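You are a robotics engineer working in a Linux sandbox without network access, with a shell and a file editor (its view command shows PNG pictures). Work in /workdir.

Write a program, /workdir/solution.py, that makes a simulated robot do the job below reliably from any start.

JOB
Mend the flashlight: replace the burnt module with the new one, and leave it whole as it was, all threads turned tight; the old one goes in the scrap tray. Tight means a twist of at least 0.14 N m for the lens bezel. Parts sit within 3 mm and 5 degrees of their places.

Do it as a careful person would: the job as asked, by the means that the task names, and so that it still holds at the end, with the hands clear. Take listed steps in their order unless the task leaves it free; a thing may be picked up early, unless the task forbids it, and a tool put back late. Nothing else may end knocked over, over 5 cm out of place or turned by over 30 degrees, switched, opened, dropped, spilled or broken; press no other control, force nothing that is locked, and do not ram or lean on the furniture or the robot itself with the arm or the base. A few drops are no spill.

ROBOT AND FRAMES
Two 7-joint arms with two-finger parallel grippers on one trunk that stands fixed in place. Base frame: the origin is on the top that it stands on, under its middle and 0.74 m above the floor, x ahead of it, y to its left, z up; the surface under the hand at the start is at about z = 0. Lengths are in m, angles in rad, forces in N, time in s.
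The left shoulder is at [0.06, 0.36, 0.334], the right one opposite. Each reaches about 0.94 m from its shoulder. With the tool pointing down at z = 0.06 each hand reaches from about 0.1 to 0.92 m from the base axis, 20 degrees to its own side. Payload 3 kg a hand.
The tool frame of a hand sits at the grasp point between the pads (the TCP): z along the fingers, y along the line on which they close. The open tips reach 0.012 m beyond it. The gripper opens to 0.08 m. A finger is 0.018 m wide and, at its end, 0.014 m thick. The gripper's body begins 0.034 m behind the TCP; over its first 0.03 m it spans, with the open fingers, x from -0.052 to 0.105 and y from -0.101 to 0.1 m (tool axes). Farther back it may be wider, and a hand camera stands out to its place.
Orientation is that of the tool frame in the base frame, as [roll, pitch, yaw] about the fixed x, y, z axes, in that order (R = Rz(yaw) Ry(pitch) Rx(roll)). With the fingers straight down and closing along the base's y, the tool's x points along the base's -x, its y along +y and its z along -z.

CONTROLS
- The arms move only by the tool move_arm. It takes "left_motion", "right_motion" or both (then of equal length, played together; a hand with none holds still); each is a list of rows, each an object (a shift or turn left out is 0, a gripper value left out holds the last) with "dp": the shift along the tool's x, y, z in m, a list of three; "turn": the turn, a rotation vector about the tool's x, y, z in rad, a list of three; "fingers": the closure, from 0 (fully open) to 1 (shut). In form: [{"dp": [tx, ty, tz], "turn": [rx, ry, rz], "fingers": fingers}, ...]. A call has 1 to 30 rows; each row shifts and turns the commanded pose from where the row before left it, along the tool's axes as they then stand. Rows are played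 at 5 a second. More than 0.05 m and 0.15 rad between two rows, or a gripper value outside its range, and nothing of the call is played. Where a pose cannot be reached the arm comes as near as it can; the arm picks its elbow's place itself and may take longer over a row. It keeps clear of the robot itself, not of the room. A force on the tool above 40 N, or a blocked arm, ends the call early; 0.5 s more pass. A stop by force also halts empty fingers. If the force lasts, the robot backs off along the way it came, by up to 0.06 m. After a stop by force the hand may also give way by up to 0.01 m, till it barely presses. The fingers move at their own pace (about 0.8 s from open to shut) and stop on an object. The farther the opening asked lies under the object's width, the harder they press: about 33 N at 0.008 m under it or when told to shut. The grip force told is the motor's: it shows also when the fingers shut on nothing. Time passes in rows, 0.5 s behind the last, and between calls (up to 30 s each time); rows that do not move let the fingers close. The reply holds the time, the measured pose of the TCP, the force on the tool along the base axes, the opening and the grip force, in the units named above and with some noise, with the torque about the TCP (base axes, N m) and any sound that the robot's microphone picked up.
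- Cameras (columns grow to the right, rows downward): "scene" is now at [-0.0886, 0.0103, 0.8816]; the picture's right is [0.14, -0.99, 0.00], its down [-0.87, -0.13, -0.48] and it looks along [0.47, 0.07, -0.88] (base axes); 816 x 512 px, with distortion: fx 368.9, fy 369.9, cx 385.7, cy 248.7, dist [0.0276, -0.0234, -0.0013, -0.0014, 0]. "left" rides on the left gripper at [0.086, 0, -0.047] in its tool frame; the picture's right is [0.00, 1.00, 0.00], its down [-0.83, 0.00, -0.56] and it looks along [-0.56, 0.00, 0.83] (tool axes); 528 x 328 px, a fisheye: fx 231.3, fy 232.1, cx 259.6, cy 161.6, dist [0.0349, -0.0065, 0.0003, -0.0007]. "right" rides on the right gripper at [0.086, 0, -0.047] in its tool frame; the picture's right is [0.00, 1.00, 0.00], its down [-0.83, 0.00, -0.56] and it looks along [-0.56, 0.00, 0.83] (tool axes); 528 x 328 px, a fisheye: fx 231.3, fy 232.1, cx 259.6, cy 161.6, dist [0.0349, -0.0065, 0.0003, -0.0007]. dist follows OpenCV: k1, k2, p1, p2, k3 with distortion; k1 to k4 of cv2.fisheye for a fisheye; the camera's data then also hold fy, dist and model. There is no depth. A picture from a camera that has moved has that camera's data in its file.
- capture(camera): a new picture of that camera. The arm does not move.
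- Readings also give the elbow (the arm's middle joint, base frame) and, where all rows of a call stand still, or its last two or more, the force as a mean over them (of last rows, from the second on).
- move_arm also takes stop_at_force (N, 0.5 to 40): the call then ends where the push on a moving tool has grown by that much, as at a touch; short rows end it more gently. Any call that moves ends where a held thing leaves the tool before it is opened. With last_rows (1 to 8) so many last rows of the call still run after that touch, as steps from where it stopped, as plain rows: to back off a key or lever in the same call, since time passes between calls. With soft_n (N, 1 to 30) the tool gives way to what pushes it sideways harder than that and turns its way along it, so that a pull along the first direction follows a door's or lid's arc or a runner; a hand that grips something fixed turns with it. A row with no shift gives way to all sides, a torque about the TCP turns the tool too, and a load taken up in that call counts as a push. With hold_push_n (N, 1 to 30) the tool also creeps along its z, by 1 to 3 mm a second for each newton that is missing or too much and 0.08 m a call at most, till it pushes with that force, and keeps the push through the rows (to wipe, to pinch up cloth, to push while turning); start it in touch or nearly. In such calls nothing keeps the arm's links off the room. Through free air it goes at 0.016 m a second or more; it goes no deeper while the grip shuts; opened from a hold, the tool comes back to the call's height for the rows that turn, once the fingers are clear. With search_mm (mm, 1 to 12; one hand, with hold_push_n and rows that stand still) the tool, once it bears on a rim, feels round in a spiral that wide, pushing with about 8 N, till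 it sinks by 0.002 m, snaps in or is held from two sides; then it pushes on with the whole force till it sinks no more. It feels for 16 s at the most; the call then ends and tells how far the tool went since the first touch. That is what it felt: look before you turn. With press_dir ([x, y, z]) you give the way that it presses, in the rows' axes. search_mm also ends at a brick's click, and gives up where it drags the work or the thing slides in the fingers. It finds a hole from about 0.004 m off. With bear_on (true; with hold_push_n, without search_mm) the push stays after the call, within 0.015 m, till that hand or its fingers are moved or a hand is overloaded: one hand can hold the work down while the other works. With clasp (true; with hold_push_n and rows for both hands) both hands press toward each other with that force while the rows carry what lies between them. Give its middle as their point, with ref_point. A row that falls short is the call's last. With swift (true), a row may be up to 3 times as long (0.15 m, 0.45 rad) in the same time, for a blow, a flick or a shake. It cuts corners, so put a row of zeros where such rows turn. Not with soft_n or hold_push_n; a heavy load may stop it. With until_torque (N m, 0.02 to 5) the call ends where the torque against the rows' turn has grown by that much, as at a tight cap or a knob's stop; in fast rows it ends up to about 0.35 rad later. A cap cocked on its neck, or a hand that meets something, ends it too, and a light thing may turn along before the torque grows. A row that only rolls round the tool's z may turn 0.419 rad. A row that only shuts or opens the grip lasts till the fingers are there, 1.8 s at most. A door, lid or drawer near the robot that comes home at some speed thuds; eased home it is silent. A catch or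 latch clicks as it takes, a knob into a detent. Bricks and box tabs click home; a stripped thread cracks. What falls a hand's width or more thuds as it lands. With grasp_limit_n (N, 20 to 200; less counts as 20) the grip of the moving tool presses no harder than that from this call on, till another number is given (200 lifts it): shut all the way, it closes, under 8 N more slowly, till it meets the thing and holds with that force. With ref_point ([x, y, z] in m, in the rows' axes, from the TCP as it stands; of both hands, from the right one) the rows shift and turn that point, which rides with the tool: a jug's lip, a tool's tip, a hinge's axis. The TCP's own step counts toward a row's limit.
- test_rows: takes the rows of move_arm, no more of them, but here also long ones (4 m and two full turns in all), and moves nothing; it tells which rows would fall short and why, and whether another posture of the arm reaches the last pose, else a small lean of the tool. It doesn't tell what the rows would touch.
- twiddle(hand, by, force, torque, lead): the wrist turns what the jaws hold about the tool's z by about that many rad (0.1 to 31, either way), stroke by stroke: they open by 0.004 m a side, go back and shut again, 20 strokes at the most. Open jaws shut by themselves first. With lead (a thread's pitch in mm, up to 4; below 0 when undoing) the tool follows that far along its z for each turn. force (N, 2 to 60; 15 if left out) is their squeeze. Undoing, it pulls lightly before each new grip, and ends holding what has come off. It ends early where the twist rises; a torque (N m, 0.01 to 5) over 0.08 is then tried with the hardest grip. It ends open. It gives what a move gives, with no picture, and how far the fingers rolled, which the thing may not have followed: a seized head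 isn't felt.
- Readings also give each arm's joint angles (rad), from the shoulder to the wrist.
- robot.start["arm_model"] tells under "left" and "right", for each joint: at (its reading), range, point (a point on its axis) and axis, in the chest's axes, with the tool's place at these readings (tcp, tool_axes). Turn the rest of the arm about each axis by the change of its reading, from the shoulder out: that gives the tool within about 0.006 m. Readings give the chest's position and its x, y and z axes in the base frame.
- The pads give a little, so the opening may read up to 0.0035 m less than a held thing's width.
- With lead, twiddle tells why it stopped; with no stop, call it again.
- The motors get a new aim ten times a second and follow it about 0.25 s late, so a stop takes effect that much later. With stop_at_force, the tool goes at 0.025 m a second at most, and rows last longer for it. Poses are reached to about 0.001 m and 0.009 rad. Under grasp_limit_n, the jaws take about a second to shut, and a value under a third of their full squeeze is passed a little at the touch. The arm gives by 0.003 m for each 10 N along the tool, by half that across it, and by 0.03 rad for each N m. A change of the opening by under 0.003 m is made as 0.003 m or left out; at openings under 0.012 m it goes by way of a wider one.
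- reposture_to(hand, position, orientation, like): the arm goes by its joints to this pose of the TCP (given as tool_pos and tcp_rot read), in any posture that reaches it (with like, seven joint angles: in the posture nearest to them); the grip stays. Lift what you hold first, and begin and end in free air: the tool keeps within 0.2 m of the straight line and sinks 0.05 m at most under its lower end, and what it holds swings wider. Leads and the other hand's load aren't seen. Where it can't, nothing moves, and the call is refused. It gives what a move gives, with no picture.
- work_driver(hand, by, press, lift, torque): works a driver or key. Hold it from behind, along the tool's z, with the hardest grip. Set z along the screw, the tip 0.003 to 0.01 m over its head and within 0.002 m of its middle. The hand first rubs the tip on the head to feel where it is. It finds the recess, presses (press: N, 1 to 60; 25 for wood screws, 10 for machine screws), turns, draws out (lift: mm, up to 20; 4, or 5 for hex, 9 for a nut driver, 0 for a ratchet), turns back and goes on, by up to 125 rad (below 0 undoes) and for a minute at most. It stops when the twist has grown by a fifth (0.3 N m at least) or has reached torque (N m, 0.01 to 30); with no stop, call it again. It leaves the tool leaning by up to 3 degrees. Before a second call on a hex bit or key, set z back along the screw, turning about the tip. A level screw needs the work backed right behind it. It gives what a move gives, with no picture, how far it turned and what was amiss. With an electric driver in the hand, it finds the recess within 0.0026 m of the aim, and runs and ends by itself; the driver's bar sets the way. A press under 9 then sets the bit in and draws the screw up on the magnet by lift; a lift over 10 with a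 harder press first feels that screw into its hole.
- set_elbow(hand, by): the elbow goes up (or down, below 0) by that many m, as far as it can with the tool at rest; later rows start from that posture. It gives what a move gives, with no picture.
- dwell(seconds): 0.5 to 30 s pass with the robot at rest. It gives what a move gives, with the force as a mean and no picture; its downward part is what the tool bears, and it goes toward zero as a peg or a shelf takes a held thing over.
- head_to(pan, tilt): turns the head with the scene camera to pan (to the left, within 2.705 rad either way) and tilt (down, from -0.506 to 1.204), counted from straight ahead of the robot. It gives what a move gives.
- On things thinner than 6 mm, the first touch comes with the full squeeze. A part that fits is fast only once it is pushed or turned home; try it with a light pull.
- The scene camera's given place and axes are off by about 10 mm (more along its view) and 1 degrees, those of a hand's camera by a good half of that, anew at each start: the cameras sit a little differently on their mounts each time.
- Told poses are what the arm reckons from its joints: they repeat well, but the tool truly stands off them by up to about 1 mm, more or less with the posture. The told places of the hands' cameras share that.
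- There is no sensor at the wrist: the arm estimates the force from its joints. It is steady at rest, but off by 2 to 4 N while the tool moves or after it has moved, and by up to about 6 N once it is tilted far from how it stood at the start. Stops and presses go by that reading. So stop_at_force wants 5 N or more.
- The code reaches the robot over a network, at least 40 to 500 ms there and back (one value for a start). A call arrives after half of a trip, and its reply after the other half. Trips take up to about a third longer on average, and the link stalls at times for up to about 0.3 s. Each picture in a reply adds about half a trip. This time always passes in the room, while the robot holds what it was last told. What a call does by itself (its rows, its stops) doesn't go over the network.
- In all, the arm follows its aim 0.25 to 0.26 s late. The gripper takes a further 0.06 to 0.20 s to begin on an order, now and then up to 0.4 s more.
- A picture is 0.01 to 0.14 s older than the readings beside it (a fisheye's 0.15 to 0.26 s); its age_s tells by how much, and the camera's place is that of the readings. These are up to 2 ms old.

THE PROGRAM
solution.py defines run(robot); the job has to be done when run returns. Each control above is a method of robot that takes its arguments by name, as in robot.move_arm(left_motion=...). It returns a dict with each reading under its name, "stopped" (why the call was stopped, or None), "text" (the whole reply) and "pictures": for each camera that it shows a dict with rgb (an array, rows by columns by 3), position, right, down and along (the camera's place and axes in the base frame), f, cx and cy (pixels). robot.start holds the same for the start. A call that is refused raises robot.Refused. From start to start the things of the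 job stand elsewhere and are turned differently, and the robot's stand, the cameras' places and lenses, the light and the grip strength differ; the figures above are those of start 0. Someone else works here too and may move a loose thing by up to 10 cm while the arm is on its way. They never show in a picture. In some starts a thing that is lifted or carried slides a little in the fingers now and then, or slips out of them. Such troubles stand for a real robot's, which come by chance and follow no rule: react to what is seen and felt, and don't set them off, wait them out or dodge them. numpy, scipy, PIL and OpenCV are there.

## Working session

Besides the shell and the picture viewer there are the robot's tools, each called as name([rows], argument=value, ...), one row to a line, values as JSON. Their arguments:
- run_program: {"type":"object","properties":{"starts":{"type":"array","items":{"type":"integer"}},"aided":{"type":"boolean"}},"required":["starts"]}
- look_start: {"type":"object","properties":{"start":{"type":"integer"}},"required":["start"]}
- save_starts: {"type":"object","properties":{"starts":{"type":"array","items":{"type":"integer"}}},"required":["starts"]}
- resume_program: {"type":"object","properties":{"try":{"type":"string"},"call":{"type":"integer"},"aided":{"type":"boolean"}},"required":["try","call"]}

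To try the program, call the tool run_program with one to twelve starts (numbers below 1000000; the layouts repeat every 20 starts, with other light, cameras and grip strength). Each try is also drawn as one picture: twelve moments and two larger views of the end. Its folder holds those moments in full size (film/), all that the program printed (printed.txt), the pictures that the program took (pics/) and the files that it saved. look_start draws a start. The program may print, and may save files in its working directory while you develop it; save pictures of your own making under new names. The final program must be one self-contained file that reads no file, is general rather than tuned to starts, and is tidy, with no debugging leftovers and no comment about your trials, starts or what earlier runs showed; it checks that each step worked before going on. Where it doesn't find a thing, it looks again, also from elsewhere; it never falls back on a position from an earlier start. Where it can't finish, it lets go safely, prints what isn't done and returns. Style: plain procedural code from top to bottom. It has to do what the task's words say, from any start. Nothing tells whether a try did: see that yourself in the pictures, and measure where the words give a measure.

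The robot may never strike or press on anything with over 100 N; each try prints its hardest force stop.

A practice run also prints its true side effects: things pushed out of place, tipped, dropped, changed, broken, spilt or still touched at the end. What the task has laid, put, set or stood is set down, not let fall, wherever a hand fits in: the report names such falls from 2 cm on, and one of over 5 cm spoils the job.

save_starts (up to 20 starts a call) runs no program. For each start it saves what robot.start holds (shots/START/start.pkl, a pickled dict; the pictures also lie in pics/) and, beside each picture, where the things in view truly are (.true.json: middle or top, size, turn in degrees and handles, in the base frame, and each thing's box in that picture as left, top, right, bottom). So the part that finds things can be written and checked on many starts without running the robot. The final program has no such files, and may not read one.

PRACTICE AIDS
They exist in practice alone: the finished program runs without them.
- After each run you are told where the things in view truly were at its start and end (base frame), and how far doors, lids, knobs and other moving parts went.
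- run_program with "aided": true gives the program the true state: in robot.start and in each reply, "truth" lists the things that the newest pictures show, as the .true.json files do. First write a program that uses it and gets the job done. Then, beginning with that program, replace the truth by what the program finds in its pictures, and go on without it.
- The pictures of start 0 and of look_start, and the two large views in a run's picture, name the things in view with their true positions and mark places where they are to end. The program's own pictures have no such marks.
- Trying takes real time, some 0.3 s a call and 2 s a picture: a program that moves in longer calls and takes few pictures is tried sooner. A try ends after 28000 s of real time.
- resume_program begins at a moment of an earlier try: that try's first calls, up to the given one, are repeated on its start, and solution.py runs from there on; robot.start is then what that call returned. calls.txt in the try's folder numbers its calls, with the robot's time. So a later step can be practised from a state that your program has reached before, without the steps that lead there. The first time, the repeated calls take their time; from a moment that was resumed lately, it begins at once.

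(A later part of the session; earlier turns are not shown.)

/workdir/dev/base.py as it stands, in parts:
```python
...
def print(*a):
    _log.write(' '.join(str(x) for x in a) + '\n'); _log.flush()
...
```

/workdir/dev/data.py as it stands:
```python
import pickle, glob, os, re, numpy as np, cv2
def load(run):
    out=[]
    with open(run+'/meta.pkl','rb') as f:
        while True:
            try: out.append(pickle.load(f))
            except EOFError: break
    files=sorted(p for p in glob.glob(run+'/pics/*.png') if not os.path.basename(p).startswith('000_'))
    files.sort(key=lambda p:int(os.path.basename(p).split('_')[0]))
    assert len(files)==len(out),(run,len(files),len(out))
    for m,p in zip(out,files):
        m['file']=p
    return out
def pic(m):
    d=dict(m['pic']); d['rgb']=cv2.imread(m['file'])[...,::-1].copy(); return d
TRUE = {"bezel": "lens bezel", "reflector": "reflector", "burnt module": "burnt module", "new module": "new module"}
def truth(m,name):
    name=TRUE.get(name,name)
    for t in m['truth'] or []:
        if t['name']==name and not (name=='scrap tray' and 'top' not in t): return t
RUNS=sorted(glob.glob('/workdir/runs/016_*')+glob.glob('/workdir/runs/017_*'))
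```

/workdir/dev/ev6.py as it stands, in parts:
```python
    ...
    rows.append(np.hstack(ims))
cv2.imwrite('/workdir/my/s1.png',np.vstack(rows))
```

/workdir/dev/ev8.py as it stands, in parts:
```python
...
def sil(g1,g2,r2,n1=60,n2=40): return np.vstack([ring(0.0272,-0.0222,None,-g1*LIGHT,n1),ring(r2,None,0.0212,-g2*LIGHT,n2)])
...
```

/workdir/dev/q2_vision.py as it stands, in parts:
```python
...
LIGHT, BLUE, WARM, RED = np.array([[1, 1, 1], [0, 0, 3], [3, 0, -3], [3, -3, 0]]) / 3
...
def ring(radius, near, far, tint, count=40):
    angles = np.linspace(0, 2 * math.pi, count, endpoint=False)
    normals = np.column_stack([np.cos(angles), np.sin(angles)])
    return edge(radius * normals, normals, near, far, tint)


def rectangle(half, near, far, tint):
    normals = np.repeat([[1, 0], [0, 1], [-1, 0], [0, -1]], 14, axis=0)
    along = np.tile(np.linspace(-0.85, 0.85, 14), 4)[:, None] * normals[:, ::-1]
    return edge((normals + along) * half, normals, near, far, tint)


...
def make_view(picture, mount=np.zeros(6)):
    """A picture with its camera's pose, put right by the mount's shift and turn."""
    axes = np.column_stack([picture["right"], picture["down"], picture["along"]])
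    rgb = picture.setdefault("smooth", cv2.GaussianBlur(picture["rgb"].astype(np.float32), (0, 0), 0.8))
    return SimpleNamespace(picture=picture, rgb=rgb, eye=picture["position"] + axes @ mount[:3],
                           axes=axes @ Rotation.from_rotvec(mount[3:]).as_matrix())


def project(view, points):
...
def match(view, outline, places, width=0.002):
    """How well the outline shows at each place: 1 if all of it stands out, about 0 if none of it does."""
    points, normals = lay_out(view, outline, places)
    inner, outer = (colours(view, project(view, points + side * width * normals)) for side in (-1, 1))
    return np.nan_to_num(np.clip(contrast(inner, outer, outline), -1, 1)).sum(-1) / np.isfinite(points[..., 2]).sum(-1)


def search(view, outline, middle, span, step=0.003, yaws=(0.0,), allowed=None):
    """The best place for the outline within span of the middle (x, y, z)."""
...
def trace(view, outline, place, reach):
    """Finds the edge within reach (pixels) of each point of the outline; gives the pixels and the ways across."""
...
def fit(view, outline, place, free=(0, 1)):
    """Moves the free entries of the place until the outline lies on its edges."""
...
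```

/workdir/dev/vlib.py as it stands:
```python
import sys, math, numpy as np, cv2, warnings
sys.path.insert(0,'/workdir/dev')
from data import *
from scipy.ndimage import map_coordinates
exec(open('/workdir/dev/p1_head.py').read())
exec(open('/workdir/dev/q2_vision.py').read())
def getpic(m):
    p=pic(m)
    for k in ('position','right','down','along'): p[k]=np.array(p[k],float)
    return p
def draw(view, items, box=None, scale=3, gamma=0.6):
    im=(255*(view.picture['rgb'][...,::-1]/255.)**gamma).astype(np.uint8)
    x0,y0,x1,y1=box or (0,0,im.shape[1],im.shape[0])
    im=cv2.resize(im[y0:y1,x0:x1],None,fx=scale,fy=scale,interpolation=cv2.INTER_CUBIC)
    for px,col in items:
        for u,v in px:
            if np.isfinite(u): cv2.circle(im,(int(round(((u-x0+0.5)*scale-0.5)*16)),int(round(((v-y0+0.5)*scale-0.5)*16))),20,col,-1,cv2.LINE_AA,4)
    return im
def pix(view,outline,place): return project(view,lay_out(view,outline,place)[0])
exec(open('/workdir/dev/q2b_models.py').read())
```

```bash
cd /workdir/dev; cat > ev9.py <<'E'
exec(open('ev8.py').read().split("V={")[0])
o=np.vstack([sil(10,10,0.0244),ring(0.024,0.021,0.021,30*RED,24)])
o=sil(10,10,0.0244)
R=[]
for v,c,*_ in near:
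    p0=search(v,o,c[:3]+[0.001,0.0015,0],0.012,0.002); p=fit(v,o,p0); R.append((np.linalg.norm(p[:2]-c[:2])*1e3,match(v,o,p),v,c,p,np.linalg.norm(p0[:2]-c[:2])*1e3))
print(np.sort([r[0] for r in R]).round(1))
ims=[]
for e,s,v,c,p,e0 in sorted(R,key=lambda r:-r[0])[:4]+sorted(R,key=lambda r:r[1])[:4]:
    u=np.clip(project(v,c[:3]).astype(int),[80,80],[448,248]); im=draw(v,[(pix(v,o,p),(0,255,0)),(trace(v,o,p,3)[0],(0,0,255))],(u[0]-80,u[1]-75,u[0]+80,u[1]+80),3,0.45)
    cv2.putText(im,'%.1f (%.1f) %.2f'%(e,e0,s),(5,20),0,0.6,(0,255,255),2); ims.append(im)
cv2.imwrite('/workdir/my/s1.png',np.vstack([np.hstack(ims[k:k+4]) for k in range(0,8,4)]))
E
python3 ev9.py
```

```text
[0.1 0.1 0.3 0.4 0.5 0.5 0.5 0.5 0.5 0.6 0.6 0.6 0.6 0.6 0.6 0.6 0.7 0.7
 0.9 1.  1.  1.  1.1 1.1 1.2 1.2 1.2 1.2 1.3 1.5]
```

View /workdir/my/s1.png

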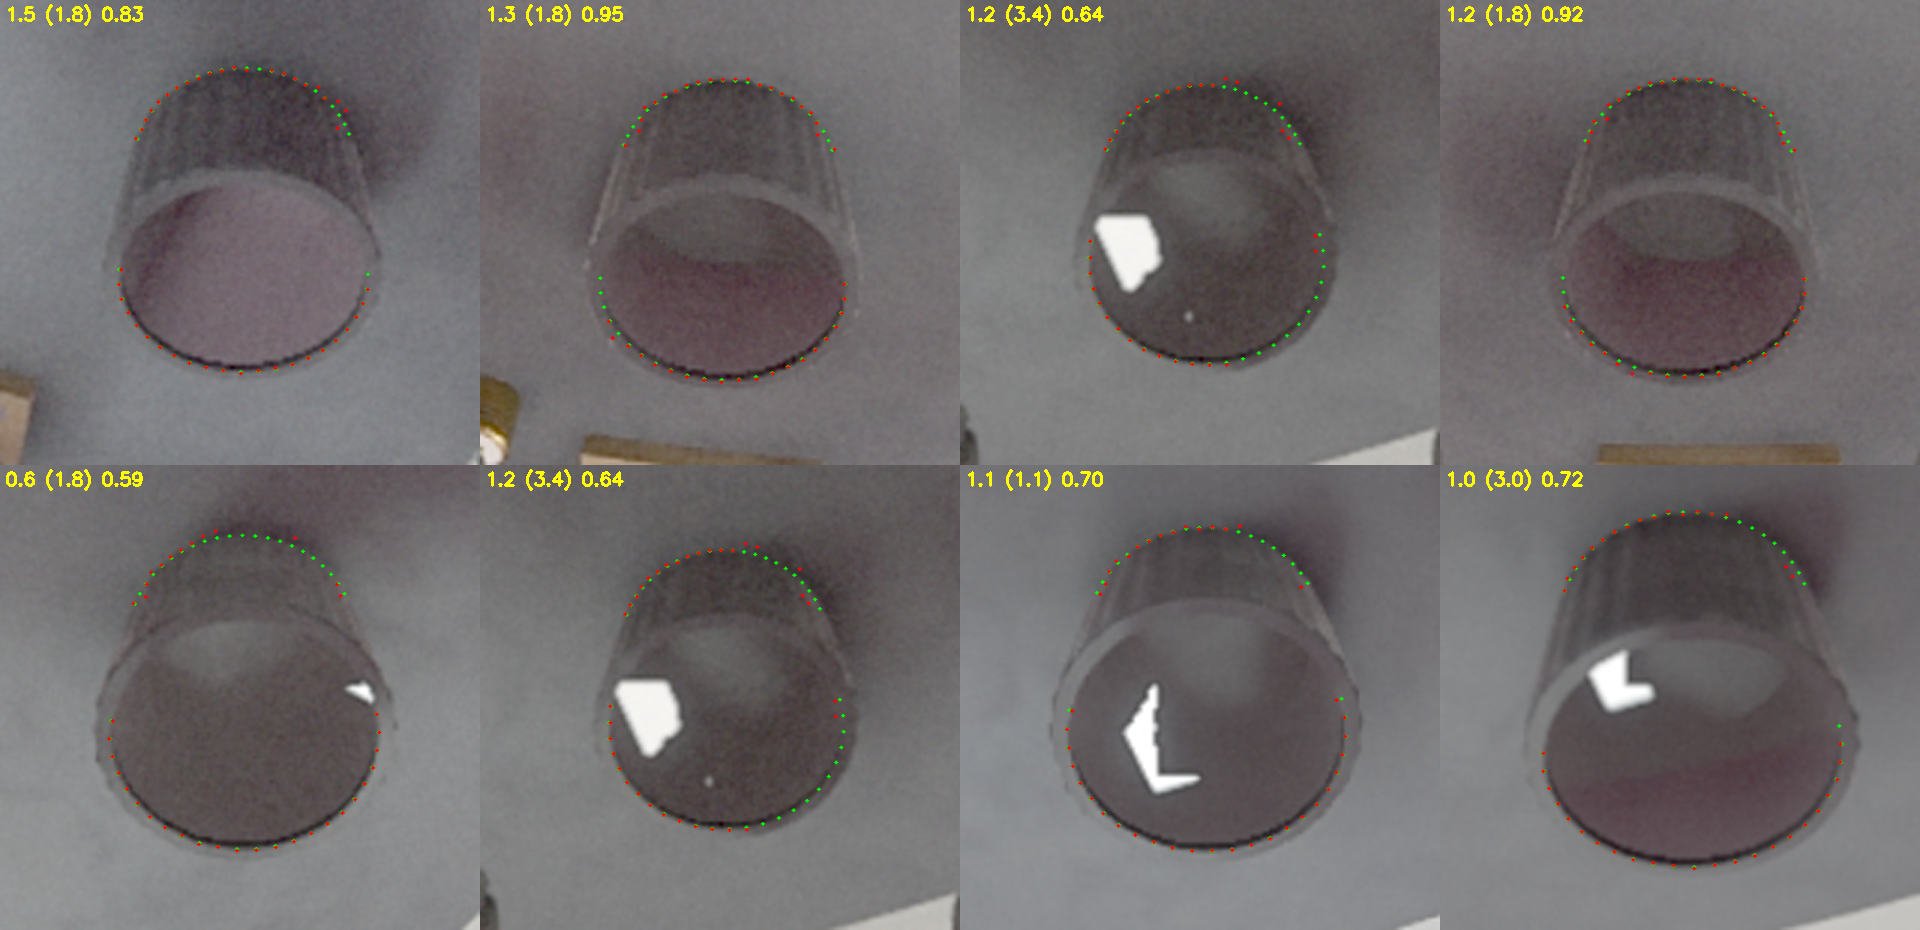

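```bash
cd /workdir; for r in 017_start32 017_start30; do echo $r; sed -n '/hover whole/,/pic .* loose/p' runs/$r/log.txt | grep mv | awk '{$1="";$2=""; print}' | cut -c1-130 | awk 'NR>1' | grep -v "w 0.072" | head -14; done; python3 - <<'E'
import pickle
st=pickle.load(open('/workdir/shots/0/start.pkl','rb'))
for h in ('left','right'): print([(j['range']) for j in st['arm_model'][h]['joints']] if 'joints' in st['arm_model'][h] else st['arm_model'][h])
E
```

```text
017_start32
  81.8 [0.3246, 0.0703, 0.1483] F [-1.9, -0.5, 0.4] Mz 0.01 w 0.0551 q [0.5, 0.2, 0.5, 2.4, -0.2, 0.6, 1.4]
  85.3 [0.3251, 0.0706, 0.1493] F [-1.6, -0.8, 1.6] Mz -0.15 w 0.0551 q [-0.1, 0.4, 1.1, 2.4, -0.5, 0.7, -2.5]
  91.3 [0.325, 0.0701, 0.1492] F [-1.6, 0.5, -0.1] Mz 0.01 w 0.0559 q [0.6, 0.2, 0.4, 2.4, -0.1, 0.6, 1.4]
  94.9 [0.3245, 0.0699, 0.1504] F [-2.7, -0.4, -3.2] Mz -0.01 w 0.0559 q [-0.1, 0.4, 1.0, 2.4, -0.5, 0.7, -2.5]
  96.3 [0.3245, 0.07, 0.1504] F [-2.6, -0.4, -0.2] Mz 0.0 w 0.0718 q [-0.1, 0.4, 1.0, 2.4, -0.5, 0.7, -2.5]
  99.3 [0.3251, 0.0703, 0.1507] F [-0.8, -0.3, -0.3] Mz -0.15 w 0.0718 q [0.6, 0.2, 0.4, 2.4, -0.1, 0.6, 1.4]
  100.3 [0.3251, 0.0702, 0.1497] F [-0.8, -0.3, -0.1] Mz -0.11 w 0.0718 q [0.6, 0.2, 0.4, 2.4, -0.1, 0.6, 1.4]
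  102.2 [0.325, 0.0702, 0.1498] F [-0.5, -0.1, 0.1] Mz -0.16 w 0.0549 q [0.6, 0.2, 0.4, 2.4, -0.1, 0.6, 1.4]
  105.8 [0.3247, 0.07, 0.1512] F [-1.2, 0.5, -2.4] Mz -0.04 w 0.0549 q [-0.0, 0.3, 1.0, 2.4, -0.5, 0.7, -2.5]
  107.0 [0.3247, 0.07, 0.1512] F [-1.2, 0.3, -0.8] Mz -0.07 w 0.0718 q [-0.0, 0.3, 1.0, 2.4, -0.5, 0.7, -2.5]
  110.0 [0.3251, 0.0695, 0.1521] F [-1.5, 0.5, -0.4] Mz -0.01 w 0.0718 q [0.6, 0.2, 0.4, 2.4, -0.1, 0.6, 1.4]
  111.0 [0.3246, 0.07, 0.1506] F [-1.1, 0.9, -0.1] Mz -0.04 w 0.0718 q [0.6, 0.2, 0.4, 2.4, -0.1, 0.6, 1.4]
  112.0 [0.3246, 0.07, 0.1507] F [-1.1, 0.8, -0.2] Mz -0.04 w 0.0718 q [0.6, 0.2, 0.4, 2.4, -0.1, 0.6, 1.4]
  114.0 [0.3251, 0.0703, 0.1505] F [-1.9, 0.3, -0.2] Mz -0.11 w 0.0559 q [0.6, 0.2, 0.4, 2.4, -0.1, 0.6, 1.4]
017_start30
  73.8 [0.2756, 0.0698, 0.1471] F [1.1, 0.0, 1.0] Mz 0.04 w 0.0551 q [0.6, 0.1, 0.5, 2.5, -0.1, 0.6, 1.3]
  77.3 [0.2755, 0.0698, 0.1485] F [-0.8, -0.5, -0.5] Mz -0.05 w 0.0551 q [0.2, 0.2, 0.9, 2.5, -0.3, 0.6, -2.6]
  84.7 [0.2749, 0.0702, 0.149] F [0.8, 0.3, 0.9] Mz -0.13 w 0.0556 q [0.7, 0.1, 0.4, 2.5, -0.1, 0.6, 1.3]
  88.3 [0.2748, 0.07, 0.1501] F [0.6, -0.4, 0.8] Mz 0.04 w 0.0556 q [0.2, 0.2, 0.9, 2.5, -0.3, 0.6, -2.6]
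  89.3 [0.2747, 0.0699, 0.1501] F [0.4, -0.2, 0.5] Mz 0.05 w 0.0718 q [0.2, 0.2, 0.9, 2.5, -0.3, 0.6, -2.6]
  92.1 [0.2744, 0.0698, 0.15] F [0.9, 0.6, -0.6] Mz -0.07 w 0.0718 q [0.7, 0.1, 0.4, 2.5, -0.1, 0.6, 1.3]
  92.9 [0.2756, 0.0701, 0.1499] F [0.5, 0.3, 0.1] Mz -0.06 w 0.0718 q [0.7, 0.1, 0.4, 2.5, -0.1, 0.6, 1.3]
  93.8 [0.2744, 0.0699, 0.1496] F [-0.2, -0.1, -0.4] Mz -0.07 w 0.0718 q [0.7, 0.1, 0.4, 2.5, -0.1, 0.6, 1.3]
  95.5 [0.2745, 0.0701, 0.1509] F [-0.3, -0.6, -1.1] Mz -0.05 w 0.0555 q [0.7, 0.1, 0.4, 2.5, -0.1, 0.6, 1.3]
  98.9 [0.2749, 0.0707, 0.1518] F [-1.1, 1.6, 3.6] Mz -0.08 w 0.0555 q [0.2, 0.2, 0.9, 2.5, -0.3, 0.6, -2.7]
  100.0 [0.275, 0.0698, 0.1503] F [0.2, -0.5, -1.0] Mz -0.04 w 0.0715 q [0.2, 0.2, 0.9, 2.5, -0.3, 0.6, -2.6]
  102.8 [0.2744, 0.0697, 0.1517] F [1.4, -0.9, -0.2] Mz -0.05 w 0.0715 q [0.7, 0.1, 0.4, 2.5, -0.1, 0.6, 1.3]
  103.6 [0.2755, 0.07, 0.1505] F [1.2, -0.3, -0.9] Mz -0.04 w 0.0715 q [0.7, 0.1, 0.4, 2.5, -0.1, 0.6, 1.3]
  104.5 [0.2754, 0.0701, 0.1507] F [1.1, -0.2, -0.8] Mz -0.04 w 0.0715 q [0.7, 0.1, 0.4, 2.5, -0.1, 0.6, 1.3]
{'at': [0.08831, -0.12793, 0.09879, 2.03278, 0.01414, 1.23604, 0.18204], 'range': [[-2.86234, 2.86234], [-1.72788, 1.72788], [-2.86234, 2.86234], [0.10472, 3.03687], [-2.86234, 2.86234], [-0.57596, 3.12414], [-3.64774, 2.07694]], 'point': [[0.06, 0.36, 0.0], [0.06, 0.36, 0.0], [0.0198, 0.3636, 0.3135], [0.1002, 0.3483, 0.3239], [0.4834, 0.2767, 0.2757], [0.4834, 0.2767, 0.2757], [0.5699, 0.2607, 0.1687]], 'axis': [[0.0, 0.0, -1.0], [0.0882, 0.9961, 0.0], [0.1271, -0.0113, -0.9918], [0.1852, 0.9826, 0.0126], [-0.9289, 0.1709, 0.3284], [0.1806, 0.9836, -0.0008], [0.0, 0.0008, 1.0]], 'slides': [False, False, False, False, False, False, False], 'tcp': [0.5699, 0.2606, 0.0687], 'tool_axes': [[-1.0, -0.0004, 0.0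], [-0.0004, 1.0, -0.0008], [0.0, -0.0008, -1.0]]}
{'at': [0.07278, 0.05847, 0.07959, 1.96681, -0.00576, 1.11544, 0.15499], 'range': [[-2.86234, 2.86234], [-1.72788, 1.72788], [-2.86234, 2.86234], [0.10472, 3.03687], [-2.86234, 2.86234], [-0.57596, 3.12414], [-3.64774, 2.07694]], 'point': [[0.06, -0.36, 0.0], [0.06, -0.36, 0.0], [0.0784, -0.3587, 0.3155], [0.1598, -0.3461, 0.3107], [0.5366, -0.2879, 0.2163], [0.5366, -0.2879, 0.2163], [0.6237, -0.2744, 0.1094]], 'axis': [[0.0, 0.0, 1.0], [-0.0727, 0.9974, 0.0], [0.0583, 0.0042, 0.9983], [-0.1517, 0.9884, 0.0046], [0.8879, 0.1383, -0.4388], [-0.1542, 0.988, -0.0006], [0.0011, -0.0004, -1.0]], 'slides': [False, False, False, False, False, False, False], 'tcp': [0.6238, -0.2744, 0.0094], 'tool_axes': [[-1.0, 0.0002, -0.0011], [0.0002, 1.0, -0.0004], [0.0011, -0.0004, -1.0]]}
```

```bash
cd /workdir/dev; cat > ev10.py <<'E'
from vlib import *
mounts=pickle.load(open('mounts.pkl','rb'))
B=np.vstack([ring(0.0272,-0.0222,None,-10*LIGHT,60),ring(0.0244,None,0.0212,-10*LIGHT)])
LIP=ring(0.0244,None,0.0212,-10*LIGHT); FOOT=ring(0.0265,-0.0245,None,-3*WARM)
res={}; ims=[]
for r in RUNS:
    for m in load(r):
        t=truth(m,'bezel')
        if m['tag'] not in ('hover whole','loose','done','hover bezel') or not t or t['centre'][2]<0.1: continue
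        mo,pl=mounts[r,m['camera']]; v=make_view(getpic(m),mo); row=[]
        for o in (LIP,FOOT,B):
            P=np.array([[*pl[:2],z,0] for z in np.arange(0.135,0.156,0.0005)])
            p=fit(v,o,P[np.argmax(match(v,o,P,0.001))],(2,)); row+=[p[2]*1e3,match(v,o,p)]
        res.setdefault(m['tag'],[]).append(row)
        if len(ims)<12 and m['tag']!='hover bezel': ims.append(draw(v,[(pix(v,B,p),(0,255,0))],(190,90,330,240),2.2))
for k,a in res.items():
    a=np.array(a); print(k,'\n mean',a.mean(0).round(2),'\n min ',a.min(0).round(2),'\n max ',a.max(0).round(2))
cv2.imwrite('/workdir/my/s1.png',np.vstack([np.hstack(ims[k:k+6]) for k in range(0,12,6)]))
CARTON=rectangle([0.12,0.10],0.0,0.15,4*WARM)
for r in RUNS:
    ms=load(r); t=[truth(m,'carton of reflectors') for m in ms]; t=[x for x in t if x][0]; line=''
    for m in [m for m in ms if m['tag']=='calib'][::5]:
        mo,pl=mounts[r,m['camera']]; v=make_view(getpic(m),mo)
        a=search(v,CARTON,[pl[0]+0.1,pl[1],0],0.55,0.012,np.arange(0,math.pi,0.2))
        a=fit(v,CARTON,a,(0,1,3))
        line+=' %s %.0f s %.2f'%(((a[:2]-t['centre'][:2])*1e3).round(0),math.degrees(a[3]),match(v,CARTON,a,0.008))
    print(r[-7:],t['size'],t['yaw'],line)
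E
python3 ev10.py
```

```text
hover whole 
 mean [143.88   0.94 141.28   0.93 143.5    0.92] 
 min  [142.89   0.76 140.57   0.87 141.59   0.71] 
 max  [144.75   1.   142.44   1.   144.33   0.98]
loose 
 mean [148.28   0.95 144.13   0.92 147.11   0.83] 
 min  [147.45   0.82 142.27   0.83 141.18   0.62] 
 max  [149.31   1.   146.63   0.96 148.92   0.96]
hover bezel 
 mean [147.28   0.97 142.84   0.94 147.09   0.93] 
 min  [145.67   0.88 141.04   0.76 145.6    0.69] 
 max  [150.38   1.   146.19   0.99 150.22   1.  ]
done 
 mean [142.55   0.87 141.13   0.91 142.16   0.9 ] 
 min  [140.79   0.66 139.71   0.86 140.65   0.82] 
 max  [144.93   1.   141.92   0.98 144.67   0.99]
_start1 [0.2, 0.24, 0.15] -94.0  [1. 0.] -3 s 0.50 [ 1. -0.] 176 s 0.55
start11 [0.2, 0.24, 0.15] -94.0  [ 1. -3.] 176 s 0.51 [-235.  640.] 90 s 0.45
start22 [0.2, 0.24, 0.15] -94.0  [-1. -3.] -4 s 0.62 [-0.  1.] -3 s 0.47
start23 [0.2, 0.24, 0.15] -94.0  [-0. -3.] -4 s 0.48 [-0. -2.] 176 s 0.52
start24 [0.2, 0.24, 0.15] -94.0  [-224.  638.] 90 s 0.38 [ 3. -1.] -4 s 0.57
start25 [0.2, 0.24, 0.15] -94.0  [1. 1.] -4 s 0.43 [-1. -2.] 176 s 0.52
start26 [0.2, 0.24, 0.15] -94.0  [-1. -3.] -4 s 0.54 [-0.  0.] -4 s 0.39
start27 [0.2, 0.24, 0.15] -94.0  [-3.  0.] 175 s 0.45 [ 3. -1.] 176 s 0.56
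start28 [0.2, 0.24, 0.15] -94.0  [-220.  639.] 90 s 0.49 [ 1. -1.] 176 s 0.46
start29 [0.2, 0.24, 0.15] -94.0  [-1. -2.] -4 s 0.60 [-3. -5.] -5 s 0.49
start30 [0.2, 0.24, 0.15] -94.0  [-1. -5.] 176 s 0.55 [3. 1.] -3 s 0.52
start32 [0.2, 0.24, 0.15] -94.0  [-0. -0.] -4 s 0.50 [-1.  6.] -4 s 0.36
start33 [0.2, 0.24, 0.15] -94.0  [-0. -0.] -4 s 0.49 [ 1. -2.] 176 s 0.54
start35 [0.2, 0.24, 0.15] -94.0  [1. 1.] -4 s 0.39 [-1. -2.] -4 s 0.57
```

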